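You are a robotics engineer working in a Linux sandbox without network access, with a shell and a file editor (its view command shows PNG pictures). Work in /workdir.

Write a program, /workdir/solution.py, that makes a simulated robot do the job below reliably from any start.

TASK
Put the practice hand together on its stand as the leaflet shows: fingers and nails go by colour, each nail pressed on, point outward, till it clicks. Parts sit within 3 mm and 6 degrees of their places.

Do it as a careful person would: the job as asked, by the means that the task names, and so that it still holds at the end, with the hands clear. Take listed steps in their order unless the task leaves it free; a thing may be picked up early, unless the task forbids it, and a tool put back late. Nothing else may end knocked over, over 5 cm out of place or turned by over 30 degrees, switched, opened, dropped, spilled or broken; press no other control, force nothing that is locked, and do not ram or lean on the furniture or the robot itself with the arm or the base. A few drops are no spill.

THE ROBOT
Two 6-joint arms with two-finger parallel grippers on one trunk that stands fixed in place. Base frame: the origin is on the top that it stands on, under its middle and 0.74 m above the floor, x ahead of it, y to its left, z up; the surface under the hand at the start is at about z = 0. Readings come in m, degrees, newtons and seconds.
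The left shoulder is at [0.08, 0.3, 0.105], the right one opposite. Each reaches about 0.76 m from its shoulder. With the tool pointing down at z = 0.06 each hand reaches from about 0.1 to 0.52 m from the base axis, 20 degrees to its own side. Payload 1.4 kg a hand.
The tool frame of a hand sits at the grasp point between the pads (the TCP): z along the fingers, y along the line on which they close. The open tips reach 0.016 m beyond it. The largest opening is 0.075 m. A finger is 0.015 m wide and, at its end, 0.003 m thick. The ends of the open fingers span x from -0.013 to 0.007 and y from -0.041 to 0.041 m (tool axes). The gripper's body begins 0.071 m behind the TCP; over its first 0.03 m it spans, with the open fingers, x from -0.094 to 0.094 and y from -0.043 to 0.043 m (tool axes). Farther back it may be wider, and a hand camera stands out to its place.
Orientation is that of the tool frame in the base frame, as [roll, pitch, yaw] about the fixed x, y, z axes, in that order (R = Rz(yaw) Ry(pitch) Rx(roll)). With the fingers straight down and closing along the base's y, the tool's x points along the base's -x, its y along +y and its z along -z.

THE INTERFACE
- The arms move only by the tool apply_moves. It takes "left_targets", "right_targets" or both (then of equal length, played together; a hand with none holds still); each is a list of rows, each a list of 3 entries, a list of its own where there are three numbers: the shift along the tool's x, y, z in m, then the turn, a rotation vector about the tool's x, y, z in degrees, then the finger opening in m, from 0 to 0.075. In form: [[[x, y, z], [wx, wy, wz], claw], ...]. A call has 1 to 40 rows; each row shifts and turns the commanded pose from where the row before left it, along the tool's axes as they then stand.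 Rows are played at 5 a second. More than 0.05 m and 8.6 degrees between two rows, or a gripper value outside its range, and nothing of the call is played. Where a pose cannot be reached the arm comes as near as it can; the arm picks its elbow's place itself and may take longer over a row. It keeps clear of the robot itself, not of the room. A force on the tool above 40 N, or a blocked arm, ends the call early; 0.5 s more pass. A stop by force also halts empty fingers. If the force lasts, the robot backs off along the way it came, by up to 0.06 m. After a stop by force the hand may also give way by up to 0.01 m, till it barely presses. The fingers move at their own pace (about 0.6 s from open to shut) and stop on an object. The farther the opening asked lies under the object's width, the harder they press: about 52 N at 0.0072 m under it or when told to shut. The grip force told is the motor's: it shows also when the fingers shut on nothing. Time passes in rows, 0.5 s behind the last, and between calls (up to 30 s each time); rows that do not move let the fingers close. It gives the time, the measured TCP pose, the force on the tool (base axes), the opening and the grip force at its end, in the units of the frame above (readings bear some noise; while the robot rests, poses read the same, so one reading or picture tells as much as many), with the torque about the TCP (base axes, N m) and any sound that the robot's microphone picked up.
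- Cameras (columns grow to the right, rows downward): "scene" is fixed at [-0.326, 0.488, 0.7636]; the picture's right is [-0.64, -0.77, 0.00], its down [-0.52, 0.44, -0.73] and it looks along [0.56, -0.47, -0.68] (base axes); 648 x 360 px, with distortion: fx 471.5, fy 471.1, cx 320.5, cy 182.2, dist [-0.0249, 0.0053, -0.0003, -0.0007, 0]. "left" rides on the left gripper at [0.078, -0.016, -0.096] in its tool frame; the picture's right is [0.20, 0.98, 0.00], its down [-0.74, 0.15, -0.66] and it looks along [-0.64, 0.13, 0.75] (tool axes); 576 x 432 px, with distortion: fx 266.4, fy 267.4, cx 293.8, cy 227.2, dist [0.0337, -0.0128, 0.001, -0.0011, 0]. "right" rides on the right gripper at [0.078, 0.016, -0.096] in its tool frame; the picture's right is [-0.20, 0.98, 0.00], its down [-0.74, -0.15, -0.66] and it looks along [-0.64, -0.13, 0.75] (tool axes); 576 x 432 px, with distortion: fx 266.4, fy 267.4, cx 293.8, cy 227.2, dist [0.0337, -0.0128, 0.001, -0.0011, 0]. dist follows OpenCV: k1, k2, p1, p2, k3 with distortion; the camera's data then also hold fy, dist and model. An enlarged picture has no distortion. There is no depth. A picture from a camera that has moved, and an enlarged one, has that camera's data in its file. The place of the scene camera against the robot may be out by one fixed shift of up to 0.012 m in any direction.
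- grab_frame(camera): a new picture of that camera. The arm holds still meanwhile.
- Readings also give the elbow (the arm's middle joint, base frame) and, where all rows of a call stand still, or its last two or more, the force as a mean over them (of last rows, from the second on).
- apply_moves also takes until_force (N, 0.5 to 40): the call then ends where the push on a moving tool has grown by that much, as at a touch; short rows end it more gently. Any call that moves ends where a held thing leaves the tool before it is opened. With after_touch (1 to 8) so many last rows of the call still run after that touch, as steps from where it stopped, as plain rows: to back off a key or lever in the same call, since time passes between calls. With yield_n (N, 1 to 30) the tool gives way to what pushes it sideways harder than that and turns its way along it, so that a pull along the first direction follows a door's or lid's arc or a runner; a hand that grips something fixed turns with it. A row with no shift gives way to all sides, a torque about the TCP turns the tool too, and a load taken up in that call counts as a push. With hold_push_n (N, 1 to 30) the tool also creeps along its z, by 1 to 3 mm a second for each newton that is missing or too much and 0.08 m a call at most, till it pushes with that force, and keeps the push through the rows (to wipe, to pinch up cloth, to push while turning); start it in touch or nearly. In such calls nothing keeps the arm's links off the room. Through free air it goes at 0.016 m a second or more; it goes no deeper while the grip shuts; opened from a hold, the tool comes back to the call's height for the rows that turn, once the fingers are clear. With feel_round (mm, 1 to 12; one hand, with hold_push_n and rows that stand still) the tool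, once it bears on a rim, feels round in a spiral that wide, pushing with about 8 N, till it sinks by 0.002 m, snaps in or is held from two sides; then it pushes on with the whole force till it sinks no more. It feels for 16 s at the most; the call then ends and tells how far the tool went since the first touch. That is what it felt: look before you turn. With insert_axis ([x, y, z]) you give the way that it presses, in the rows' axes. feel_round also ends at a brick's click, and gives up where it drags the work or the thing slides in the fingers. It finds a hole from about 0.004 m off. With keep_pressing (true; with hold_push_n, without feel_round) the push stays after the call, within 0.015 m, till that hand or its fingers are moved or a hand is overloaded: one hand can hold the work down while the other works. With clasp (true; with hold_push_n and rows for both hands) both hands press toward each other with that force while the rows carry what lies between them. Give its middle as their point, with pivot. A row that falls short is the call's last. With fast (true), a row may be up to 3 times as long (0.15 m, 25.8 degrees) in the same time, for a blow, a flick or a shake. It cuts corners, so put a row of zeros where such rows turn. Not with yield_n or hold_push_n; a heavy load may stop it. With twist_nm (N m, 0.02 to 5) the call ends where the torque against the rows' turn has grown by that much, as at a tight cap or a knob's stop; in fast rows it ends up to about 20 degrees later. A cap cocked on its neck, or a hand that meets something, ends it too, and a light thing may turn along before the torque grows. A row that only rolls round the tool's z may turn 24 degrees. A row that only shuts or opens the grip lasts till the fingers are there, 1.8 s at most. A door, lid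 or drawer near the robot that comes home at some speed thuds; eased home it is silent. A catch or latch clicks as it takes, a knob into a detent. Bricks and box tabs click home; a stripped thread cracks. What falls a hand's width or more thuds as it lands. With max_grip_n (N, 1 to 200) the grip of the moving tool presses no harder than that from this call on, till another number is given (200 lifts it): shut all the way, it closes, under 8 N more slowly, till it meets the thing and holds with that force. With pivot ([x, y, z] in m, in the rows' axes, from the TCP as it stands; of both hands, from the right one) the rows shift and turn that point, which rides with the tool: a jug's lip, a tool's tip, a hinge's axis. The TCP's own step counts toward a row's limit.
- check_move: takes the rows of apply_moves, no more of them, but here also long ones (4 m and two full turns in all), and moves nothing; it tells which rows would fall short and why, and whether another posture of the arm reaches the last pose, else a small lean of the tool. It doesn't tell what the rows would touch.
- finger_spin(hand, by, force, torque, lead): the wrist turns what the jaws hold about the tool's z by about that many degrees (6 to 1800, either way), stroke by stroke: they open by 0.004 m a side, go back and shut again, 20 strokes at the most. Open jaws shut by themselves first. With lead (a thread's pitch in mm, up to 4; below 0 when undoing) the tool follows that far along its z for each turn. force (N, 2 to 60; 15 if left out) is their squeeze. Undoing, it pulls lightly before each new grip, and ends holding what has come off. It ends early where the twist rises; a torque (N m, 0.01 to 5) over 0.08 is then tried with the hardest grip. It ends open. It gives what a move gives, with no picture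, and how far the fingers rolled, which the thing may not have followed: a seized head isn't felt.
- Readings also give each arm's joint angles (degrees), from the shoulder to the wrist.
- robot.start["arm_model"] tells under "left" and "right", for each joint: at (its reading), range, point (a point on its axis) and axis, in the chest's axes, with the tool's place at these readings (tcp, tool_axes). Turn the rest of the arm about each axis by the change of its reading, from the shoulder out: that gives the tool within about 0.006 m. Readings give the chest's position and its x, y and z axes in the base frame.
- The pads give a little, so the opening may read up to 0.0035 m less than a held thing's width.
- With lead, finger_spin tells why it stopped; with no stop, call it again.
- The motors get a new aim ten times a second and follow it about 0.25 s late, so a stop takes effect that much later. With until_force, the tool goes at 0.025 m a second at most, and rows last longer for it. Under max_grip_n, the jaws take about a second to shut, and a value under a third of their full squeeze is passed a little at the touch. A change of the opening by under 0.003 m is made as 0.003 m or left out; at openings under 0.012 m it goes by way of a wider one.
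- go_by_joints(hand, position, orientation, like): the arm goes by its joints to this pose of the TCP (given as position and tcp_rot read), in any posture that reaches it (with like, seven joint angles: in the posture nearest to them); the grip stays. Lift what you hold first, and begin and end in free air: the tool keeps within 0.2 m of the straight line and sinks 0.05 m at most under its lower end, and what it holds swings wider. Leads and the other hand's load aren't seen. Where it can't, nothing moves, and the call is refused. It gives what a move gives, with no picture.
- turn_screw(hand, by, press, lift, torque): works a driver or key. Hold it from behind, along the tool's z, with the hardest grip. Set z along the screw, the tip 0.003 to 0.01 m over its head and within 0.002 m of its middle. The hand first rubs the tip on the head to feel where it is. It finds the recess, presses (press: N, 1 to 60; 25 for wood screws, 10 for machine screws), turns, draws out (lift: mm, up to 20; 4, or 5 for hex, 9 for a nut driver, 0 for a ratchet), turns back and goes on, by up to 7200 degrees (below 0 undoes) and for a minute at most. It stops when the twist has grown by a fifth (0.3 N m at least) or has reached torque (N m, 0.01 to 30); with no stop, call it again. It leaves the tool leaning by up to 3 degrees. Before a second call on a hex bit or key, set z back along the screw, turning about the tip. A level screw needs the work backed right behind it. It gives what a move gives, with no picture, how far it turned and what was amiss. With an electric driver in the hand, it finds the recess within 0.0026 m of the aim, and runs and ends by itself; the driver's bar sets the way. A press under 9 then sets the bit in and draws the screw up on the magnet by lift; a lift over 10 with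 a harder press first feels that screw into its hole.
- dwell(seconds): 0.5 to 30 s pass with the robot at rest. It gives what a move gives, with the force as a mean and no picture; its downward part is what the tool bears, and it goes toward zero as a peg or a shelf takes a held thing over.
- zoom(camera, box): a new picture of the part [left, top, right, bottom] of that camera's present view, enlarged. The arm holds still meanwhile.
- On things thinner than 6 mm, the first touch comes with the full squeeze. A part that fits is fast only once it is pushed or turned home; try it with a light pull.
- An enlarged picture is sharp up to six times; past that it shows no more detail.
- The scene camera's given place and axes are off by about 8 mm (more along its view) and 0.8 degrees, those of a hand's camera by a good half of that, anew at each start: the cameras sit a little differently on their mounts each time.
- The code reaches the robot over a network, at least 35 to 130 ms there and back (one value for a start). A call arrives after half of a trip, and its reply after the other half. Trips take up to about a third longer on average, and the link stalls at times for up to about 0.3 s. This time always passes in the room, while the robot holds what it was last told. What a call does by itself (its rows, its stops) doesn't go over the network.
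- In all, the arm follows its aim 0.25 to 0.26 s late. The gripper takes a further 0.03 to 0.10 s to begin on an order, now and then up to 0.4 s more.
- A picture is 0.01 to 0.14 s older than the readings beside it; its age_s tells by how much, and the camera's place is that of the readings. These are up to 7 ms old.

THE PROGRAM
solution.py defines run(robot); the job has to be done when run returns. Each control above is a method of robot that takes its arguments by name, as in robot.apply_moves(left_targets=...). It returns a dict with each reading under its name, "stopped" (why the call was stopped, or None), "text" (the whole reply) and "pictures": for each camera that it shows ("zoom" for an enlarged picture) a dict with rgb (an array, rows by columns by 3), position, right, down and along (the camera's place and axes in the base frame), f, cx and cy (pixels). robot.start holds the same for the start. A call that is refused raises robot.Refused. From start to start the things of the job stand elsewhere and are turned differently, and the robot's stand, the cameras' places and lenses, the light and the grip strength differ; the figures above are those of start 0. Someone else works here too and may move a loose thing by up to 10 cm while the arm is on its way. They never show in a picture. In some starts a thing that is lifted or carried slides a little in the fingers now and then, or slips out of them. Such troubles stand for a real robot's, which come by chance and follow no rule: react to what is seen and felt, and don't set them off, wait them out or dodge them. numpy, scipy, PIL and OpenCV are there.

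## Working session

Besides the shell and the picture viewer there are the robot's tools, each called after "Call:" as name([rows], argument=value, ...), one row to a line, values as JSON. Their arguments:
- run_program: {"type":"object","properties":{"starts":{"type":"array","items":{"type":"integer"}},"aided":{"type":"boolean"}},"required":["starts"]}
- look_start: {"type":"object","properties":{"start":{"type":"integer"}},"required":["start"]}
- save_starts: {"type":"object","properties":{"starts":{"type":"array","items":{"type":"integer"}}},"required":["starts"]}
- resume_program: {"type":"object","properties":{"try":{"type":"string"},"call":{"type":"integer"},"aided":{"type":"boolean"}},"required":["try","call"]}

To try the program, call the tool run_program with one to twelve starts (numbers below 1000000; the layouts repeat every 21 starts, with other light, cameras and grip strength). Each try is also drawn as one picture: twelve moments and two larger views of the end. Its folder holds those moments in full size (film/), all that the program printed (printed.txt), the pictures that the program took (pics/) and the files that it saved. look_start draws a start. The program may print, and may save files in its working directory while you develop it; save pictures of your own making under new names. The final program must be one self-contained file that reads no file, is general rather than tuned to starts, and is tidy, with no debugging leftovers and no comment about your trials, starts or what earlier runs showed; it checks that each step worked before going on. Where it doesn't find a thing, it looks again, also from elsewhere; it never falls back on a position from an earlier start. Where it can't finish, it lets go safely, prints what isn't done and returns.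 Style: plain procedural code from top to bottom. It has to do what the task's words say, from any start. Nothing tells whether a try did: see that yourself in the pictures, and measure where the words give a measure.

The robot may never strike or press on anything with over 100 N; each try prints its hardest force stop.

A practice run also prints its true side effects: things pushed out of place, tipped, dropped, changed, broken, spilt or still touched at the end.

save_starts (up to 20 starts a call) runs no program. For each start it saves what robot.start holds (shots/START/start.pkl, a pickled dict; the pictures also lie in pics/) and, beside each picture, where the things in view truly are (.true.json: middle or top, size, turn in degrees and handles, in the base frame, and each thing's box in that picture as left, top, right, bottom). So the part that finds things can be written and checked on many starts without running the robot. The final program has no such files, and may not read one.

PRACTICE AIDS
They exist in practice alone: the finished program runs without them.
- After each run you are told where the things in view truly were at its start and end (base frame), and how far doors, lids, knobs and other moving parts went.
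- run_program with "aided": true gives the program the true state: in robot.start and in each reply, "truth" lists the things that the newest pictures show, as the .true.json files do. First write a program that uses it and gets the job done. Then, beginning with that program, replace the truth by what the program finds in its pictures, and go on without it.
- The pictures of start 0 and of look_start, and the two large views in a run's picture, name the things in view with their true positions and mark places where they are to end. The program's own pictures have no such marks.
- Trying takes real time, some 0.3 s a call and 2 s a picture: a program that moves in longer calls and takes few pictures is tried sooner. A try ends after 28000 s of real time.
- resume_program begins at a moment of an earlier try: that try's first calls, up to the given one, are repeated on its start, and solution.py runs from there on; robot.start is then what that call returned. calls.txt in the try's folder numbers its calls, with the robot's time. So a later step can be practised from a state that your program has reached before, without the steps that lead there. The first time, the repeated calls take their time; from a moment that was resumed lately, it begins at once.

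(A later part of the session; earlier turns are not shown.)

```bash
cd /workdir && ls && wc -l src/*.py && cat src/10_geometry.py src/20_shapes.py
```

```text
__pycache__
ba1.py
ba2.py
ba3.py
ba4.py
ba5.py
ba6.py
build.py
cal1.py
cal2.py
col1.py
core.py
dev.py
ed.py
ex.py
g1.py
g2.py
hx.py
kin.py
lab.py
lg.sh
ls2.py
ls_truth.py
m_fing.py
m_nail.py
m_nail2.py
m_palm.py
m_palm2.py
m_stand.py
mock.py
mont.py
off.py
pics
pr1.py
r2.py
r_fing.py
refine.py
rp1.py
runs
shots
sol_chain.py
solution.py
src
src_old1
src_old2
src_old3
start0
sv1.py
t1.py
t2.py
t3.py
t4.py
t5.py
v
  128 src/10_geometry.py
  171 src/20_shapes.py
   98 src/30_arm.py
  120 src/40_filter.py
  248 src/50_seeing.py
  148 src/60_moving.py
  182 src/70_room.py
   26 src/75_finding.py
  135 src/80_planning.py
  224 src/85_handling.py
  113 src/86_helping.py
   50 src/90_job.py
   62 src/95_run.py
 1705 total
"""Put the practice hand together on its stand: palm, then fingers, then nails.

Poses are 4x4 matrices in metres. One Kalman filter holds the arms' joint errors, the
cameras' mounts and the poses of all things; every picture of a known shape refines it.
"""
from types import SimpleNamespace as Record

import cv2
import numpy as np
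from scipy.interpolate import PchipInterpolator
from scipy.ndimage import grey_dilation
from scipy.spatial import ConvexHull
from scipy.spatial.transform import Rotation

MM = 0.001
DEG = np.pi / 180
X, Y, Z = 0, 1, 2
UP = np.array([0.0, 0.0, 1.0])


class Setback(Exception):
    """A step did not go as planned. The job looks again and goes on from what it finds."""


# ---------------------------------------------------------------- geometry

def shift(x=0.0, y=0.0, z=0.0):
    x, y, z = np.broadcast_arrays(x, y, z)
    pose = np.tile(np.eye(4), x.shape + (1, 1))
    pose[..., :3, 3] = np.stack([x, y, z], -1)
    return pose


def spin(axis, angle):
    angle = np.asarray(angle, float)
    pose = np.tile(np.eye(4), angle.shape + (1, 1))
    a, b = (axis + 1) % 3, (axis + 2) % 3
    pose[..., a, a] = pose[..., b, b] = np.cos(angle)
    pose[..., b, a] = np.sin(angle)
    pose[..., a, b] = -pose[..., b, a]
    return pose


def frame(axes, origin):
    pose = np.eye(4)
    pose[:3, :3], pose[:3, 3] = axes, origin
    return pose


def inverse(pose):
    return np.linalg.inv(pose)


def carry(pose, points):
    """Points (n x 3) seen from the frame that the pose, or each of many poses, is given in."""
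    return np.asarray(points, float) @ np.swapaxes(pose[..., :3, :3], -1, -2) + pose[..., None, :3, 3]


def nudged(pose, step):
    """The pose shifted and turned about its own origin by a six-vector in the outer axes."""
    step = np.asarray(step, float)
    turn = Rotation.from_rotvec(step[..., 3:].reshape(-1, 3)).as_matrix().reshape(step.shape[:-1] + (3, 3))
    result = pose + np.zeros(step.shape[:-1] + (4, 4))
    result[..., :3, :3] = turn @ pose[..., :3, :3]
    result[..., :3, 3] += step[..., :3]
    return result


def step_between(start, end):
    """The six-vector that nudges start into end."""
    turn = end[..., :3, :3] @ np.swapaxes(start[..., :3, :3], -1, -2)
    turn = Rotation.from_matrix(turn.reshape(-1, 3, 3)).as_rotvec().reshape(turn.shape[:-2] + (3,))
    return np.concatenate([end[..., :3, 3] - start[..., :3, 3], turn], -1)


def raised(pose, height):
    return shift(z=height) @ pose


def heading(pose):
    """How far the pose's y axis is turned from the base's y axis, seen from above."""
    return np.arctan2(-pose[..., 0, 1], pose[..., 1, 1])


def length(vectors):
    return np.linalg.norm(vectors, axis=-1)


def unit(vectors):
    return vectors / np.maximum(length(vectors), 1e-12)[..., None]


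def combinations(*ranges):
    return [values.ravel() for values in np.meshgrid(*ranges, indexing="ij")]


def ring(x, y, z, radius, count=20):
    angles = np.arange(count) * 2 * np.pi / count
    return np.c_[x + radius * np.cos(angles), y + radius * np.sin(angles), np.full(count, z)]


def box(xs, ys, zs):
    return np.stack(combinations(xs, ys, zs), -1).astype(float)


def prism(corners, bottom, top):
    return np.array([(x, y, z) for x, y in np.asarray(corners)[:, :2] for z in (bottom, top)], float)


def solid(corners):
    """The faces of the convex hull of corners in mm, as rows of outward normal and offset in m."""
    return np.unique(ConvexHull(np.asarray(corners) * MM).equations.round(6), axis=0)


def gap_to(faces, points):
    """About how far points lie outside a solid; below zero inside it."""
    return (points @ faces[:, :3].T + faces[:, 3]).max(-1)


def hides(faces, eye, points, margin):
    """Whether a solid, grown by margin, lies between the eye and each point."""
    start = faces[:, :3] @ eye + faces[:, 3] - margin
    slope = (points - eye) @ faces[:, :3].T
    reach = -start / np.where(np.abs(slope) < 1e-12, 1e-12, slope)
    enters = np.where(slope < 0, reach, 0).max(-1)
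    leaves = np.where(slope >= 0, reach, np.inf).min(-1)
    return (enters < leaves) & (enters < 1)


# ---------------------------------------------------------------- shapes
# Sizes in this section are in mm. A shape has solids, for sight lines and clearance, and
# marks: convex outlines that show in a picture as a step of a known tone.

COLOURS = ("red", "yellow", "green", "blue", "purple")
TONES = {"red": (2, -1, -1), "yellow": (1, 1, -2), "green": (-3, 2, 1), "blue": (-1, 0, 1),
         "purple": (1, -2, 1), "skin": (3, -1, -2), "dark": (-1, -1, -1), "bright": (1, 1, 1)}

PLATE_TOP = 12
PIN_TOP = 29
PIN_MIDDLE = (8.5, -40.0)
HOLES = (-19.05, 19.05)
PALM_TOP = 20.8
WRIST_WIDTH = 47.9
DOTS = {"red": (-33.07, -1.42, 20.0), "yellow": (-26.41, 42.43, 19.75), "green": (-8.05, 47.83, 21.5),
        "blue": (9.97, 45.11, 21.55), "purple": (26.10, 35.71, 20.15)}
SOCKETS = {"red": (-45.2, 4.97, 62.2), "yellow": (-31.77, 55.55, 22.2), "green": (-9.13, 61.6, 4.5),
           "blue": (13.03, 58.64, -12.8), "purple": (33.43, 47.48, -32.0)}
SLOT_PLACES = {"red": 45.6, "yellow": 65.5, "green": 74.9, "blue": 67.9, "purple": 51.5}
FINGER_WIDTHS = {"red": 17.6, "yellow": 17.1, "green": 17.2, "blue": 17.1, "purple": 16.0}
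BED_TOP = 9
TAB_MIDDLE = -3.5
TAB_DEPTH = 5.8
TAB_WIDTH = 3


def mark(corners, tone, count, noise=0.1, keep=None):
    return Record(corners=np.asarray(corners, float) * MM, tone=unit(np.array(TONES[tone], float)),
                  count=count, noise=noise * MM, keep=keep)


def shape(solids, marks):
    parts = [np.asarray(part, float) * MM for part in solids]
    corners = np.vstack(parts)
    size = length(np.ptp(corners, axis=0))
    filled = np.vstack([start + share * (part - start) for part in parts for start in part[::max(len(part) // 6, 1)]
                        for share in (0.25, 0.5, 0.75, 1)])
    filled = filled[np.argsort(filled[:, Z], kind="stable")]
    spaced = np.unique(np.round(filled / (size / 9)), axis=0, return_index=True)[1]
    return Record(solids=[solid(part) for part in solids], parts=parts, marks=marks,
                  corners=corners[ConvexHull(corners).vertices], points=filled[spaced])


def middle_of(body):
    return (body.shape.corners.min(0) + body.shape.corners.max(0)) / 2


def stand_shape():
    rim = np.vstack([ring(x, y, 0, 20) for x in (-87.5, 87.5) for y in (-106.5, 106.5)])
    plate = prism(rim, 0, PLATE_TOP - 0.5)
    x, y = PIN_MIDDLE
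    pins = [box((x - 3.5, x + 3.5), (y + at - 3.5, y + at + 3.5), (PLATE_TOP, PIN_TOP - 2)) for at in HOLES]
    heads = [np.vstack([ring(x, y + at, PIN_TOP, 2.6), ring(x, y + at, PIN_TOP - 1.5, 4)]) for at in HOLES]
    return shape([plate] + pins, [mark(plate, "dark", 200, 0.6)] + [mark(head, "bright", 16, 0.3) for head in heads])


def holder_shape():
    plate = box((-110, 110), (-22, 22), (0, 5))
    posts = [box((x - 4.5, x + 4.5), (-11, 4), (5, 20)) for x in range(-88, 89, 44)]
    return shape([plate] + posts, [mark(plate, "bright", 80, 0.6)])


def leaflet_shape():
    """A card folded like a tent, with its print toward -y."""
    return shape([[(x, y, z) for x in (-210, 210) for y, z in ((-96.5, 0), (96.5, 0), (-3, 265), (3, 265))]], [])


def trunk_shape():
    """The robot's post with the space behind it, and the foot and plate of each arm."""
    post = [prism(ring(0, 0, 0, 24), 0, 900), prism(ring(0, 0, 0, 46), 0, 60), box((-300, -90), (-200, 200), (0, 900))]
    feet = [prism(ring(60, y, 0, 45), 0, 110) for y in (-300, 300)]
    plates = [box((20, 100), (y - 102, y + 102), (0, 20)) for y in (-300, 300)]
    return shape(post + feet + plates, [])


def palm_shape(width=WRIST_WIDTH):
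    """The palm is soft: it is as much narrower as its wrist is squeezed."""
    wrist = box((-22.3, 22.3), (-74.5, -30), (0, 18))
    back = prism([(23, -33), (33, -21), (41, 46), (32, 57), (10, 67), (-14, 68), (-39, 58), (-40, 22), (-23, -33)], 0, 18)
    heel = prism([(-23, -33), (-57, 4), (-51, 14), (-40, 22), (0, 0)], 0, 18)
    squeeze = (min(width / WRIST_WIDTH, 1), 1, 1)
    dots = [mark(ring(*DOTS[colour], 4.06) * squeeze, colour, 16) for colour in COLOURS]
    holes = [mark(ring(0, y, PALM_TOP, 4.68) * squeeze, "dark", 16, 0.2) for y in HOLES]
    return shape([part * squeeze for part in (wrist, back, heel)], dots + holes)


def finger_section(y, width, top, insets):
    levels = (0, 0.08, 0.25, 0.5, 0.7, 0.85, 0.95, 1)
    return [(side * (width / 2 - inset), y, level * top) for level, inset in zip(levels, insets) for side in (-1, 1)]


def finger_shape(colour):
    """The origin lies under the ball's middle, with y toward the tip."""
    slot = SLOT_PLACES[colour]
    levels = ((0, 3.5), (2, 5.5), (5, 6), (8, 6.25), (10, 6.35), (11.9, 6.15), (13.9, 5.3), (15.2, 3.2), (15.9, 0.5))
    ball = np.vstack([ring(0, 0, z, radius, 24) for z, radius in levels])
    neck = box((-4.1, 4.1), (4, 16), (0, 12))
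    rounded, flat = (2.5, 1, 0.2, 0, 0.45, 1.8, 3.3, 4.5), (2.2, 1.4, 0.55, 0, 0, 0, 0, 1.9)
    body = finger_section(16, FINGER_WIDTHS[colour], 16.3, rounded) + finger_section(slot - 10.5, 16.7, 16.3, rounded)
    nose = ((-10.5, 16), (3, 16.2), (7, 14.9), (9.5, 12.3), (11.3, 4.8))
    tip = [corner for y, width in nose for corner in finger_section(slot + y, width, BED_TOP, flat)]
    return shape([ball, neck, body, tip], [
        mark(ball, colour, 32, 0.15, lambda at: at[:, Y] < 3.5 * MM),
        mark(box((-2, 2), (slot - 4.72, slot + 4.72), (BED_TOP,)), "dark", 28),
        mark(body, "skin", 40, 0.25, lambda at: np.abs(at[:, Y] / MM - (slot + 5.5) / 2) < (slot - 30) / 2),
        mark(tip, "skin", 40, 0.15, lambda at: at[:, Y] > (slot - 9) * MM)])


def nail_shell(steps, arcs):
    """Points on a nail's shell. The origin is the middle of its rim, with y toward the point."""
    stations = (0, 0.04, 0.12, 0.3, 0.55, 0.75, 0.9, 1)
    half_widths = (2.32, 5.04, 6.94, 7.65, 7.67, 7.01, 5.47, 2.65)
    heights = (2.7, 4.91, 5.96, 6.37, 6.06, 5.73, 4.97, 2.97)
    along = (1 - np.cos(np.linspace(0, np.pi, steps)))[:, None] / 2
    around = np.linspace(-np.pi / 2, np.pi / 2, arcs)
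    x = PchipInterpolator(stations, half_widths)(along) * np.sin(around)
    z = PchipInterpolator(stations, heights)(along) * np.abs(np.cos(around)) ** 0.65
    return np.stack(np.broadcast_arrays(x, 27.7 * (along - 0.5), z), -1).reshape(-1, 3)


def nail_shape(colour):
    tab = box((-TAB_WIDTH / 2, TAB_WIDTH / 2), (TAB_MIDDLE - 4.2, TAB_MIDDLE + 4.2), (-TAB_DEPTH, 0))
    return shape([nail_shell(7, 5), tab], [mark(nail_shell(19, 13), colour, 72, 0.12)])


def seat_on_stand():
    return shift(PIN_MIDDLE[X] * MM, PIN_MIDDLE[Y] * MM, PLATE_TOP * MM)


def seat_on_palm(colour):
    x, y, angle = SOCKETS[colour]
    return shift(x * MM, y * MM) @ spin(Z, angle * DEG)


def seat_on_finger(colour):
    return shift(0, (SLOT_PLACES[colour] - TAB_MIDDLE) * MM, BED_TOP * MM)


# A jaw's outline in the tool frame, as x, distance from its inner face, and z: down the outer
# edge on the camera's side, round the tip, and back up the slanted edge.
JAW_OUTLINE = np.array([(7.77, 15.38, -34), (7.48, 10.52, -22), (7.24, 7.13, -13.25), (6.93, 5.52, -3),
                        (7.07, 2.33, 13.96), (6, 0, 14.47), (-5.2, -0.19, 13.74), (-26.9, 0.54, -11),
                        (-48.35, 2.11, -35)])
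JAW_SLICES = ((14.3, -5, 2.3), (-3, -20, 5.5), (-13, -29, 7.2), (-34, -48, 15.4), (-71, -80, 24))
JAW_FRONT = 7.2
TIP = np.array([0, 0, 15.5]) * MM
CORNER = np.array([JAW_FRONT - 1, 0, 14.5]) * MM
WIDE_OPEN = 0.075
HOUSING = box((-94, 6), (-43, 43), (-130, -71))
GRIPPER_POINTS = np.vstack([box(np.linspace(-94, 6, 7), np.linspace(-45, 45, 7), (-71,)),
                            box((-94, -69, -44, -19, 6), (-45, -22, 0, 22, 45), (-105,)),
                            box((30, 55), (-20, 0, 20), (-110,)), box((72, 94), (-38, -19, 0, 19, 38), (-74,)),
                            box((110,), (-38, -19, 0, 19, 38), (-92, -115))]) * MM


def jaw_solids(opening):
    """The gripper's housing, and each jaw as a stack of wedges."""
    return [solid(HOUSING)] + [solid([(x, side * (opening / 2 / MM + y), z) for z, back, thick in pair
                                      for x in (back, JAW_FRONT) for y in (0, thick)])
                               for side in (-1, 1) for pair in zip(JAW_SLICES, JAW_SLICES[1:])]


def jaw_points(opening):
    """Points round both jaws, closest together at their ends."""
    depths, backs, thicknesses = np.array(JAW_SLICES[::-1], float).T
    levels = ((TIP[Z] / MM, 4), (11.5, 2), (7, 3), (2, 2), (-4, 3), (-12, 2), (-22, 3), (-34, 2), (-52, 3))
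    points = [(x, side * (opening / 2 / MM + y), z) for z, count in levels
              for x in np.linspace(np.interp(z, depths, backs), JAW_FRONT, count)
              for y in (0, np.interp(z, depths, thicknesses)) for side in (-1, 1)]
    return np.array(points) * MM
```

```bash
cd /workdir && cat src/30_arm.py src/40_filter.py
```

```text
# ---------------------------------------------------------------- arm model

UPPER_ARM = 0.264
FOREARM = (0.245, 0.06)
WRIST = 0.074
SHOULDER_OUT = 0.02
SHOULDER_HEIGHT = 0.105
FLANGE = spin(Y, np.pi / 2) @ shift(0.044, 0, 0.1663)
JOINT_LOW = np.array([-140, -22, 24, -84, -82, -114]) * DEG
JOINT_HIGH = np.array([140, 105, 142, 84, 82, 114]) * DEG
JOINT_RESERVE = 3 * DEG
LOOKOUT = np.array([0, -10, 70, 80, 0, 0]) * DEG
PERCH = np.array([0, -10, 48, 80, 0, 0]) * DEG
DOWN = spin(Y, np.pi)
LINK_RADIUS = 0.05
STIFFNESS = np.array([80, 80, 80, 10, 10, 10])
MASSES = (1.47, 0.98, 0.47, 0.40, 0.5)
# By joint: its give per N m of load, the play that the load takes up, the play that it trails by,
# the band in which friction holds it, and the spread of its fixed and of its passing error.
GIVE = np.array([0, 0.05, 0, 0.37, 0.38, 0]) * DEG
LOADED_PLAY = np.array([0, 0, 0, 0.1, 0.12, 0]) * DEG
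TRAILING_PLAY = np.array([0.17, 0.03, 0.02, 0.02, 0.05, 0.03]) * DEG
FRICTION_BAND = np.array([0.22, 0.45, 0.28, 0.2, 0.35, 0.35]) * DEG
BIAS_SPREAD = np.array([0.7, 0.8, 0.9, 2.5, 1.8, 2.5]) * DEG
SLACK_SPREAD = np.array([0.06, 0.04, 0.05, 0.1, 0.1, 0.2]) * DEG
USUAL_FOOTING = np.array([0, 0, -1.2 * MM, 0, -0.74 * DEG, 0])
FOOTING_SPREAD = np.array([15 * MM, 2.5 * MM, 3 * MM, 0.4 * DEG, 0.4 * DEG, 0])


def links(base, q):
    """The frames of shoulder, elbow, wrist, neck and tool at joint angles q (... x 6)."""
    q = np.moveaxis(np.asarray(q), -1, 0)
    shoulder = base @ spin(Z, q[0]) @ shift(SHOULDER_OUT) @ spin(Y, q[1])
    elbow = shoulder @ shift(z=UPPER_ARM) @ spin(Y, q[2] - np.pi / 2)
    wrist = elbow @ shift(FOREARM[0], 0, FOREARM[1]) @ spin(Y, q[3])
    neck = wrist @ shift(WRIST) @ spin(Z, -q[4])
    return shoulder, elbow, wrist, neck, neck @ spin(X, q[5]) @ FLANGE


def joints_for(base, tool):
    """Joint angles that put the tool at a pose, or at each of many; NaN where it is too far."""
    neck = inverse(base) @ tool @ inverse(FLANGE)
    out = neck[..., :3, 3]
    swing = np.arctan2(out[..., Y], out[..., X])
    axes = spin(Z, -swing) @ neck
    pitch = np.arctan2(-axes[..., 2, 0], axes[..., 0, 0])
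    pitch = np.where(pitch < -np.pi / 2, pitch + 2 * np.pi, pitch)
    radius = length(out[..., :2]) - SHOULDER_OUT - WRIST * np.cos(pitch)
    height = out[..., Z] + WRIST * np.sin(pitch)
    forearm = np.hypot(*FOREARM)
    cosine = (radius ** 2 + height ** 2 - UPPER_ARM ** 2 - forearm ** 2) / (2 * UPPER_ARM * forearm)
    bend = np.where(np.abs(cosine) < 1, np.arccos(np.clip(cosine, -1, 1)), np.nan)
    lean = np.arctan2(radius, height) - np.arctan2(forearm * np.sin(bend), UPPER_ARM + forearm * np.cos(bend))
    elbow = bend + np.arctan2(FOREARM[1], FOREARM[0])
    return np.stack([swing, lean, elbow, pitch + np.pi / 2 - lean - elbow,
                     np.arcsin(np.clip(-axes[..., 1, 0], -1, 1)),
                     np.arctan2(-axes[..., 1, 2], axes[..., 1, 1])], -1)


def joint_room(q):
    """How far the tightest joint is from its limit; below zero beyond it."""
    return np.nan_to_num(np.minimum(q - JOINT_LOW, JOINT_HIGH - q).min(-1), nan=-1.0)


def droop(base, q):
    """How far each joint gives under the arm's own weight."""
    shoulder, elbow, wrist, neck, tool = links(base, q)
    places = [pose[..., :3, 3] for pose in (shoulder, elbow, wrist, neck)]
    middles = [(places[0] + places[1]) / 2, (places[1] + places[2]) / 2, 0.2 * places[2] + 0.8 * places[3],
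               places[3] + 0.01 * tool[..., :3, Z], places[3] + 0.08 * tool[..., :3, Z]]
    axes = [shoulder[..., :3, Y]] * 3 + [-neck[..., :3, Z]]
    torques = np.zeros(np.shape(q))
    for joint, (place, axis) in enumerate(zip(places, axes)):
        lever = sum(mass * (middle - place) for mass, middle in zip(MASSES[joint:], middles[joint:]))
        torques[..., joint + 1] = (np.cross(lever, (0, 0, -9.81)) * axis).sum(-1)
    return GIVE * torques + LOADED_PLAY * np.tanh(torques / 0.05)


def joint_errors(arm, q, errors):
    """True minus read joint angles. An arm's errors are six biases, six slacks and a nudge of its base."""
    return errors[..., :6] + errors[..., 6:12] + droop(arm.base, q) + TRAILING_PLAY * arm.play


def true_links(arm, q, errors=None):
    """Where an arm's links truly are when its joints read q."""
    errors = arm.errors if errors is None else errors
    return links(nudged(arm.base, errors[..., 12:]), q + joint_errors(arm, q, errors))


def tool_pose(arm, errors=None):
    return true_links(arm, arm.q, errors)[-1]


def readings_for(arm, tool):
    """What the joints have to read for the tool truly to be at a pose."""
    q = joints_for(nudged(arm.base, arm.errors[12:]), tool)
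    return q - joint_errors(arm, q, arm.errors)

# ---------------------------------------------------------------- what is known, and how well

def claim_slots(job, spreads):
    """Make room in the filter for more unknowns."""
    first = len(job.covariance)
    job.covariance = np.pad(job.covariance, (0, len(spreads)))
    slots = np.arange(first, first + len(spreads))
    job.covariance[slots, slots] = np.square(spreads)
    return slots


def new_body(job, name, kind, form=None, colour=None):
    """Something with a pose: in the base frame, or in the tool frame while a hand has it."""
    body = Record(name=name, kind=kind, shape=form, colour=colour, pose=None, hand=None, seen=False,
                  seated=False, clicked=False, parent=None, seat=None, slots=claim_slots(job, np.zeros(6)))
    job.bodies.append(body)
    return body


def spread(x, y, z, about_x, about_y, about_z):
    """Standard deviations of a pose, given in mm and degrees."""
    return np.array([x * MM, y * MM, z * MM, about_x * DEG, about_y * DEG, about_z * DEG])


def assume(job, body, pose, spreads, hand=None):
    """Forget what was known of a body's pose and begin anew from a guess."""
    body.pose, body.hand = pose, hand
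    job.covariance[body.slots, :] = job.covariance[:, body.slots] = 0
    job.covariance[body.slots, body.slots] = np.square(spreads)


def loosen(job, body, spreads, about=None):
    """Allow that a body has shifted, and turned about its origin or about a point in its outer frame."""
    changes = np.diag(spreads)
    if about is not None:
        changes[:, :3] += np.cross(changes[:, 3:], body.pose[:3, 3] - about)
    job.covariance[np.ix_(body.slots, body.slots)] += changes.T @ changes


def place_of(body, changes=None):
    """A body's pose in the base frame, if need be for each row of changes to the unknowns."""
    pose = body.pose if changes is None else nudged(body.pose, changes[..., body.slots])
    if body.hand is None:
        return pose
    errors = None if changes is None else body.hand.errors + changes[..., body.hand.slots]
    return tool_pose(body.hand, errors) @ pose


def slopes_of(job, pose_for):
    """A pose that depends on the unknowns, and its slopes by them (6 x unknowns)."""
    poses = pose_for(np.vstack([np.zeros(len(job.covariance)), 1e-6 * np.eye(len(job.covariance))]))
    return poses[0], step_between(poses[0], poses[1:]).T / 1e-6


def rebase(job, body, pose_for, spreads, hand=None):
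    """Give a body a pose that follows from other unknowns, keeping the ties between them."""
    pose, slopes = slopes_of(job, pose_for)
    ties = slopes @ job.covariance
    job.covariance[body.slots, :] = ties
    job.covariance[:, body.slots] = ties.T
    job.covariance[np.ix_(body.slots, body.slots)] = ties @ slopes.T + np.diag(np.square(spreads))
    body.pose, body.hand = pose, hand


def attach(job, body, arm, spreads):
    rebase(job, body, lambda changes: inverse(place_of(arm.jaws, changes)) @ place_of(body, changes), spreads, arm)
    arm.load = body


def detach(job, arm, spreads):
    body, arm.load = arm.load, None
    body.seen = False
    if body.kind == "palm":
        body.shape = palm_shape()
    rebase(job, body, lambda changes: place_of(body, changes), spreads)


def sighting(job, camera, body):
    """A body's expected pose before a camera, with its slopes and covariance."""
    pose, slopes = slopes_of(job, lambda changes: inverse(place_of(camera, changes)) @ place_of(body, changes))
    return pose, slopes, slopes @ job.covariance @ slopes.T + 1e-12 * np.eye(6)


def apply_changes(job, changes):
    for arm in job.arms:
        arm.errors = arm.errors + changes[arm.slots]
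    for body in job.bodies:
        if body.pose is not None:
            body.pose = nudged(body.pose, changes[body.slots])


def learn(job, camera, body, seen, information):
    """Take in a body's pose before a camera, known with this information matrix."""
    total = np.zeros(len(job.covariance))
    for _ in range(3):
        expected, slopes, prior = sighting(job, camera, body)
        gain = job.covariance @ slopes.T @ np.linalg.solve(np.eye(6) + information @ prior, information)
        changes = gain @ (step_between(expected, seen) + slopes @ total) - total
        apply_changes(job, changes)
        total += changes
    job.covariance -= gain @ slopes @ job.covariance
    job.covariance = (job.covariance + job.covariance.T) / 2


def note_joints(job, arm, path):
    """Follow an arm along read joint angles; what was learnt of its slack fades as it moves."""
    path = np.vstack([arm.q, path])
    for turns in np.diff(path, axis=0):
        arm.play = np.clip(arm.play - turns / (0.15 * DEG), -1, 1)
    moved = np.maximum(np.abs(path - arm.q).max(0) - 0.06 * DEG, 0)
    kept = np.exp(-moved / (4 * DEG) - moved.sum() / (60 * DEG))
    slots = arm.slots[6:12]
    arm.errors[6:12] *= kept
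    job.covariance[slots, :] *= kept[:, None]
    job.covariance[:, slots] *= kept
    job.covariance[slots, slots] += (1 - kept ** 2) * SLACK_SPREAD ** 2
    job.covariance[arm.slots[:6], arm.slots[:6]] += (0.015 * DEG) ** 2 * moved.sum()
    arm.q = path[-1]
```

```bash
cd /workdir && cat src/50_seeing.py src/60_moving.py
```

```text
# ---------------------------------------------------------------- pictures

def picture_pose(picture):
    left, _, right = np.linalg.svd(np.array([picture["right"], picture["down"], picture["along"]]).T)
    return frame(left @ right, picture["position"])


def take_view(job, camera, window=None):
    """An undistorted picture of a window of a camera's view, or of all of it."""
    window = [0, 0, *camera.size] if window is None else window
    reply = listen(job, job.robot.zoom(camera=camera.name, box=[int(round(edge)) for edge in window]))
    picture = reply["pictures"]["zoom"]
    if camera.hand:
        read = picture_pose(picture) @ inverse(camera.nominal)
        note_joints(job, camera.hand, joints_for(camera.hand.base, read))
    image = cv2.GaussianBlur(picture["rgb"].astype(np.float32) / 255, (0, 0), 0.7)
    return Record(camera=camera, image=image, focal=picture["f"], centre=np.array([picture["cx"], picture["cy"]]),
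                  size=np.array(image.shape[1::-1]), pose=place_of(camera))


def project(lens, points):
    """Pixels of points that are given in the frame of a camera or view."""
    return points[..., :2] / np.maximum(points[..., 2:], 1e-3) * lens.focal + lens.centre


def pixels_of(view, points):
    return project(view, carry(inverse(view.pose), points))


def within(lens, pixels, border=2):
    return ((pixels > border) & (pixels < lens.size - 1 - border)).all(-1)


def view_of(job, camera, points, margin):
    """A picture enlarged on points in the base frame, with a margin in m round them."""
    seen = carry(inverse(place_of(camera)), points)
    pixels = np.clip(project(camera, seen), 0, camera.size)
    low, high = pixels.min(0), pixels.max(0)
    border = margin * camera.focal / max(seen[:, Z].mean(), 0.05)
    half = camera.size / 2 * np.clip(((high - low + 2 * border) / camera.size).max(), 1 / 6, 1)
    middle = np.clip((low + high) / 2, half, camera.size - half)
    return take_view(job, camera, [*(middle - half), *(middle + half)])


def sample(image, pixels):
    """An image's values at any array of pixel places."""
    flat = pixels.reshape(-1, 2).astype(np.float32)
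    padded = np.pad(flat, ((0, -len(flat) % 1024), (0, 0))).reshape(-1, 1024, 2)
    values = cv2.remap(image, padded, None, cv2.INTER_LINEAR, borderMode=cv2.BORDER_REPLICATE)
    return values.reshape((-1,) + image.shape[2:])[:len(flat)].reshape(pixels.shape[:-1] + image.shape[2:])


def solids_of(body):
    return jaw_solids(body.hand.opening) if body.kind == "jaws" else body.shape.solids


def in_sight(job, eye, points, ignored=(), margin=0.4 * MM):
    """Whether no known thing lies between an eye and each point, all in the base frame."""
    clear = np.ones(len(points), bool)
    for body in job.bodies:
        if body.kind == "camera" or body.pose is None or any(body is other for other in ignored):
            continue
        back = inverse(place_of(body))
        local_eye, local = carry(back, [eye])[0], carry(back, points)
        short = local + unit(local_eye - local) * (1.2 * MM + 3 * margin)
        for faces in solids_of(body):
            clear &= ~hides(faces, local_eye, short, margin)
    return clear


# ---------------------------------------------------------------- fitting shapes to pictures

def hull_outline(view, pose, part):
    """Evenly spaced points round a mark's outline, in the body's frame, and their outward normals."""
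    pixels = project(view, carry(pose, part.corners))
    order = cv2.convexHull(pixels.astype(np.float32), returnPoints=False)[:, 0]
    following = np.roll(order, -1)
    sides = pixels[following] - pixels[order]
    ends = np.cumsum(length(sides))
    places = (np.arange(part.count) + 0.5) / part.count * ends[-1]
    side = np.searchsorted(ends, places)
    share = 1 - (ends[side] - places) / np.maximum(length(sides[side]), 1e-9)
    depths = carry(pose, part.corners)[:, Z]
    near, far = depths[order[side]], depths[following[side]]
    share = (share * near / (share * near + (1 - share) * far))[:, None]
    points = part.corners[order[side]] * (1 - share) + part.corners[following[side]] * share
    kept = part.keep(points) if part.keep else np.ones(len(points), bool)
    return points[kept], unit(sides[side][kept, ::-1] * (1, -1))


def jaw_outline(view, pose, arm):
    counts = (5, 4, 4, 8, 2, 4, 7, 7)
    points, ahead = [], []
    for side in (-1, 1):
        corners = JAW_OUTLINE * MM * (1, side, 1) + (0, side * arm.opening / 2, 0)
        face_shows = arm.opening > 0.03 and arm.opening / 2 - side * arm.camera.nominal[Y, 3] > 0.012
        for start, end, count in zip(corners, corners[1:], counts if face_shows else counts[:5]):
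            points += [start + (end - start) * (k + 0.5) / count for k in range(count)]
            ahead += [unit(end - start) * 0.1 * MM] * count
    points = np.array(points)
    along = unit(project(view, carry(pose, points + ahead)) - project(view, carry(pose, points)))
    return points, along[:, ::-1] * (1, -1)


def outline(job, view, body, pose):
    """The points of a body's marks that should show in a view, with normal, tone and noise of each."""
    if body.kind == "jaws":
        points, normals = jaw_outline(view, pose, body.hand)
        tones, noise = np.zeros((len(points), 3)), np.full(len(points), 0.15 * MM)
        shows = np.ones(len(points), bool)
    else:
        parts = [hull_outline(view, pose, part) for part in body.shape.marks]
        counts = [len(part[0]) for part in parts]
        points, normals = (np.vstack(column) for column in zip(*parts))
        tones = np.repeat([part.tone for part in body.shape.marks], counts, 0)
        noise = np.repeat([part.noise for part in body.shape.marks], counts)
        eye = inverse(pose)[:3, 3]
        shows = in_sight(job, view.pose[:3, 3], carry(view.pose @ pose, points), [body])
        for faces in body.shape.solids:
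            shows &= ~hides(faces, eye, points + unit(eye - points) * MM, -0.5 * MM)
    seen = carry(pose, points)
    shows &= within(view, project(view, seen), 4) & (seen[:, Z] > 0.03)
    return Record(points=points[shows], normals=normals[shows], tones=tones[shows], noise=noise[shows])


def find_edges(view, pixels, line, reach):
    """For each outline point, how far along its normal the best fitting edge lies, and its strength."""
    stride = max(0.5, reach.max() / 24)
    offsets = np.arange(-reach.max() - 2 * stride, reach.max() + 2.5 * stride, stride)
    across = pixels[:, None] + offsets[:, None] * line.normals[:, None]
    along = line.normals[:, None, ::-1] * (1, -1)
    profiles = sum(sample(view.image, across + side * along) for side in (-1.5, 0, 1.5)) / 3
    inner, outer, offsets = profiles[:, :-4], profiles[:, 4:], offsets[2:-2]
    ratio = np.log((inner + 0.04) / (outer + 0.04))
    match = (unit(ratio) * line.tones[:, None]).sum(-1)
    match = np.where(line.tones.any(-1)[:, None], np.clip(3 * match - 0.2, 0, 1), 1)
    strength = length(np.sqrt(inner + 0.02) - np.sqrt(outer + 0.02)) * match
    favoured = strength * np.exp(-0.7 * (offsets / reach[:, None]) ** 2) * (np.abs(offsets) <= reach[:, None])
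    best = np.clip(favoured.argmax(1), 1, len(offsets) - 2)
    before, peak, after = (strength[np.arange(len(best)), best + k] for k in (-1, 0, 1))
    fine = np.clip((before - after) / np.minimum(2 * (before - 2 * peak + after), -1e-6), -1, 1)
    return offsets[best] + stride * fine, peak


def pixel_slopes(view, pose, points):
    """Pixels of a body's points and their slopes by a nudge of its pose (points x 2 x 6)."""
    pixels = project(view, carry(nudged(pose, np.vstack([np.zeros(6), 1e-6 * np.eye(6)])), points))
    return pixels[0], np.moveaxis(pixels[1:] - pixels[0], 0, -1) / 1e-6


def best_offset(view, pixels, line, radius):
    """The shift in the picture, up to a radius, that lays an outline best on edges."""
    stride = max(1.0, radius / 14)
    shifts = np.stack(combinations(*[np.arange(-radius, radius + stride, stride)] * 2), -1)
    image = np.log(cv2.GaussianBlur(view.image, (0, 0), stride) + 0.04)
    places, out = pixels + shifts[:, None], (1 + stride) * line.normals
    ratio = sample(image, places - out) - sample(image, places + out)
    steps = np.where(line.tones.any(-1), (ratio * line.tones).sum(-1), length(ratio))
    score = np.clip(steps, -0.1, 0.4).mean(1) * np.exp(-0.15 * (length(shifts) / radius) ** 2)
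    return shifts[score.argmax()]


def fit_outline(job, view, body, expected, prior, start=None):
    """Fit a body's pose before the camera to the edges in a view, within what was expected."""
    pose, pull = expected if start is None else start, np.linalg.inv(prior)
    line = outline(job, view, body, pose)
    if len(line.points) < 12:
        return None
    if start is None:
        pixels, slopes = pixel_slopes(view, pose, line.points)
        middle = slopes.mean(0)
        scatter = middle @ prior @ middle.T
        offset = best_offset(view, pixels, line, np.clip(3.5 * np.sqrt(np.linalg.eigvalsh(scatter)[-1]), 4, 90))
        pose = nudged(pose, prior @ middle.T @ np.linalg.solve(scatter + np.eye(2), offset))
    for reach in (2.5, 1.6, 1.0, 0.7, 0.5, 0.5):
        line = outline(job, view, body, pose)
        if len(line.points) < 12:
            return None
        scale = view.focal / carry(pose, line.points)[:, Z]
        noise = np.hypot(line.noise * scale, 0.4)
        pixels = project(view, carry(pose, line.points))
        offsets, strength = find_edges(view, pixels, line, np.maximum(reach * MM * scale, 3 * noise))
        targets = pixels + offsets[:, None] * line.normals
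        trust = np.clip((strength - 0.015) / 0.05, 0, 1)
        for _ in range(3):
            pixels, slopes = pixel_slopes(view, pose, line.points)
            slopes = (slopes * line.normals[..., None]).sum(1)
            misses = ((targets - pixels) * line.normals).sum(1)
            weights = trust / (1 + (misses / (noise * 4 * reach)) ** 2) ** 2 / noise ** 2 / 4
            # A blurred edge may lie a little inside or outside the true one, all round alike.
            shared = weights @ slopes / (weights.sum() + (body.kind == "jaws") * 1e9 + 1 / 0.5 ** 2)
            information = (slopes - shared).T @ (weights[:, None] * slopes)
            urge = (slopes - shared).T @ (weights * misses)
            pose = nudged(pose, np.linalg.solve(information + pull, urge - pull @ step_between(expected, pose)))
    away = step_between(expected, pose)
    information = information + 1e-4 * pull
    agree = (trust > 0.25) & (np.abs(misses) < 2.5 * noise)
    return Record(pose=pose, information=information, seen=nudged(pose, np.linalg.solve(information, pull @ away)),
                  surprise=np.sqrt(away @ pull @ away), match=agree.mean(), count=agree.sum(),
                  quality=np.mean(trust * np.exp(-0.5 * (misses / noise) ** 2)))


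def observe(job, view, body, least_match=0.55):
    """Look for a body in a view where it is expected; if it is there, learn from it."""
    view.pose = place_of(view.camera)
    expected, _, prior = sighting(job, view.camera, body)
    fit = fit_outline(job, view, body, expected, prior)
    if fit is None or fit.match < least_match or fit.surprise > 10 * fit.match:
        return False
    if fit.surprise > 4:
        loosen(job, body, (fit.surprise - 4) * spread(1.5, 1.5, 0.5, 0.3, 0.3, 0.7))
    learn(job, view.camera, body, fit.seen, fit.information)
    view.pose = place_of(view.camera)
    return True


def corners_of(body):
    return carry(place_of(body), body.shape.corners)


def doubt_of(job, camera, body):
    """How far off a body may be from where a camera expects it, in m."""
    return np.sqrt(np.trace(sighting(job, camera, body)[2][:2, :2]))


def look_at(job, camera, body, **limits):
    margin = 4 * MM + 2.5 * doubt_of(job, camera, body)
    return observe(job, view_of(job, camera, corners_of(body), margin), body, **limits)


def calibrate_camera(job, arm):
    """Find where a hand's camera sits, from how its own jaws look at three openings."""
    window = np.array([0.26, 0.28, 0.76, 0.78]) * np.tile(arm.camera.size, 2)
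    for opening in (0.02, 0.045, WIDE_OPEN):
        set_opening(job, arm, opening)
        view = take_view(job, arm.camera, window)
        expected, _, prior = sighting(job, arm.camera, arm.jaws)
        line = outline(job, view, arm.jaws, expected)
        span = np.linspace(-1, 1, 25) * np.clip(3 * np.sqrt(np.trace(prior[:3, :3]) / 3), 1.5 * MM, 16 * MM)
        trials = shift(*combinations(span, span, span)) @ expected
        image = cv2.GaussianBlur(np.sqrt(view.image.mean(2)), (0, 0), 2.5)
        pixels = project(view, carry(trials, line.points))
        steps = np.abs(sample(image, pixels + 4 * line.normals) - sample(image, pixels - 4 * line.normals))
        fit = fit_outline(job, view, arm.jaws, expected, prior, trials[np.minimum(steps, 0.15).sum(1).argmax()])
        if fit and fit.match > 0.6 and fit.surprise < 6:
            learn(job, arm.camera, arm.jaws, fit.seen, fit.information)



# ---------------------------------------------------------------- moving
# The joints are springs with dry friction: each comes to rest a lag short of its aim. The lags
# are learnt as the arm moves, and a push is made by leading the aims beyond the joints.

def read_pose(reply, side):
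    turn = Rotation.from_euler("xyz", reply[side + "_tcp_rot"], degrees=True)
    return frame(turn.as_matrix(), reply[side + "_position"])


def rows_for(arm, aims):
    """Rows that lead from the present aim through joint aims, split where they would be too long."""
    corners = np.vstack([arm.aim, aims])
    tools = links(arm.base, corners)[-1]
    steps = step_between(tools[:-1], tools[1:])
    counts = np.maximum(length(steps[:, :3]) / 0.042, length(steps[:, 3:]) / (7.5 * DEG)).astype(int) + 1
    between = [np.linspace(start, end, count + 1)[1:] for start, end, count in zip(corners, aims, counts)]
    tools = links(arm.base, np.vstack([arm.aim] + between))[-1]
    steps = step_between(np.eye(4), inverse(tools[:-1]) @ tools[1:])
    return [[step[:3].tolist(), (step[3:] / DEG).tolist(), float(arm.grip)] for step in steps]


def listen(job, reply):
    job.clicks += sum(sound in str(reply.get("heard", "")) for sound in ("snap", "click"))
    return reply


def send(job, arm, aims, **options):
    """Play joint aims in one call, and see that it ran to its end with the load still in the jaws."""
    reply = listen(job, job.robot.apply_moves(**{arm.side + "_targets": rows_for(arm, aims)}, **options))
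    stopped = reply["stopped"]
    reached = joints_for(arm.base, read_pose(reply, arm.side))
    on_the_way = [] if stopped else [q for q in aims[:-1] if abs(q[0] - reached[0]) > DEG]
    note_joints(job, arm, np.array(on_the_way + [reached]))
    arm.aim = reached if stopped else aims[-1]
    arm.opening = max(reply[arm.side + "_opening"], 0.0)
    if arm.load is not None and ("left the tool" in str(stopped) or arm.opening < arm.width / 2 - 2 * MM):
        body = arm.load
        detach(job, arm, np.zeros(6))
        raise Setback(f"the {body.name} slipped out of the jaws")
    if stopped:
        raise Setback(f"the {arm.side} arm was stopped: {stopped}")


def follow(job, arm, path, free=True):
    """Move through read joint angles, a row for each."""
    aims, ways, before = [], np.zeros(6), arm.q
    for q in path:
        moving = np.abs(q - before) > 0.02 * DEG
        ways, before = np.where(moving, np.sign(q - before), ways), np.where(moving, q, before)
        aims.append(q + arm.lags.mean(0) + ways * (arm.lags[1] - arm.lags[0]) / 2)
    for first in range(0, len(aims), 30):
        send(job, arm, aims[first:first + 30])
    if free:
        # More lag than friction explains means that the robot's aim is not the one on record.
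        if np.abs(arm.aim - arm.q - arm.lags.mean(0)).max() > 2.5 * DEG: say('DESYNC', arm.side, (arm.aim - arm.q) / DEG, 'at', arm.q / DEG)
        arm.aim = arm.q + np.clip(arm.aim - arm.q, arm.lags[0] - 0.3 * DEG, arm.lags[1] + 0.3 * DEG)
        for lags, way in zip(arm.lags, (-1, 1)):
            lags += (ways == way) * np.clip(0.4 * (arm.aim - arm.q - lags), -0.1 * DEG, 0.1 * DEG)


def line_between(start, end, pace):
    """Poses along a straight line from after its start to its end, at most pace metres apart."""
    step = step_between(start, end)
    count = int(max(1, np.ceil(length(step[:3]) / pace), np.ceil(length(step[3:]) / (5 * DEG))))
    return nudged(start, np.linspace(0, 1, count + 1)[1:, None] * step)


def path_through(arm, tools):
    path = readings_for(arm, np.array(tools))
    if joint_room(path).min() < -JOINT_RESERVE:
        raise Setback(f"the {arm.side} arm cannot reach")
    return path


def glide(job, arm, tool, pace=0.015, free=True):
    """Move the tool along a straight line."""
    follow(job, arm, path_through(arm, line_between(tool_pose(arm), tool, pace)), free)


def sweep(arm, start, end):
    """Joint angles on the way from start to end, eased at both ends and close enough together to be rows."""
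    tools = links(arm.base, np.linspace(start, end, 21))[-1]
    steps = step_between(tools[:-1], tools[1:])
    count = int(20 * max(length(steps[:, :3]).max() / 0.03, length(steps[:, 3:]).max() / (6 * DEG))) + 1
    shares = np.r_[0.4, np.arange(1, count), count - 0.4, count] / count
    return start + shares[:, None] * (end - start)


def point_slopes(arm, spot):
    """How a spot of the tool moves with each joint (3 x 6)."""
    places = carry(links(arm.base, arm.q + np.vstack([np.zeros(6), 1e-6 * np.eye(6)]))[-1], [spot])[:, 0]
    return (places[1:] - places[0]).T / 1e-6


def spot_at(arm, spot):
    return carry(tool_pose(arm), [spot])[0]


def home_in(job, arm, spot, target, tolerance, drop=0.0):
    """Bring a spot of the tool to where the shoulder alone would lower it by drop onto a target.

    The wrist and the shoulder are moved first, since they take the finest steps.
    """
    for _ in range(8):
        slopes = point_slopes(arm, spot)
        miss = target - spot_at(arm, spot) + drop * slopes[:, 1] / slopes[Z, 1]
        shares = (slopes * (0.005, 0.3, 0.005, 1, 1, 0)).T
        turns = shares @ np.linalg.solve(slopes @ shares, miss)
        shifts = np.abs(turns) * length(slopes.T) / tolerance / (1, 2.5 if drop else 1, 1, 1, 1, 1)
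        if shifts.max() < 1:
            return
        follow(job, arm, [arm.q + np.clip(turns, -2 * DEG, 2 * DEG) * (shifts > 0.7)])


def sink(job, arm, depth):
    """Lower the tool by the shoulder alone, which leaves the wrist as it was set."""
    q = arm.q.copy()
    q[1] -= depth / point_slopes(arm, TIP)[Z, 1]
    follow(job, arm, np.linspace(arm.q, q, 5)[1:], free=False)


def push(job, arm, tools, spot, force):
    """Lead the tool through poses while a spot of it pushes with a force in N, given in the base's axes."""
    send(job, arm, path_through(arm, tools) + arm.lags.mean(0) + force @ point_slopes(arm, spot) / STIFFNESS)


def press(job, arm, spot, forces):
    """Push straight down with growing forces until something clicks, then ease off.

    Returns whether it clicked, and how far the spot went down.
    """
    start, clicks, depth = tool_pose(arm), job.clicks, 0.0
    for force in forces:
        push(job, arm, [raised(start, -depth)] * 2, spot, -force * UP)
        depth = carry(start, [spot])[0, Z] - spot_at(arm, spot)[Z]
        if depth > 0.02 or job.clicks > clicks:
            break
    for share in (0.4, 0):
        push(job, arm, [tool_pose(arm)] * 2, spot, -share * force * UP)
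    return job.clicks > clicks, depth


def set_opening(job, arm, opening, force=200):
    """Open or shut the jaws where they are, and wait for them."""
    arm.grip = opening
    send(job, arm, np.tile(arm.q + arm.lags.mean(0), (2 if force > 60 else 7, 1)), max_grip_n=force)
```

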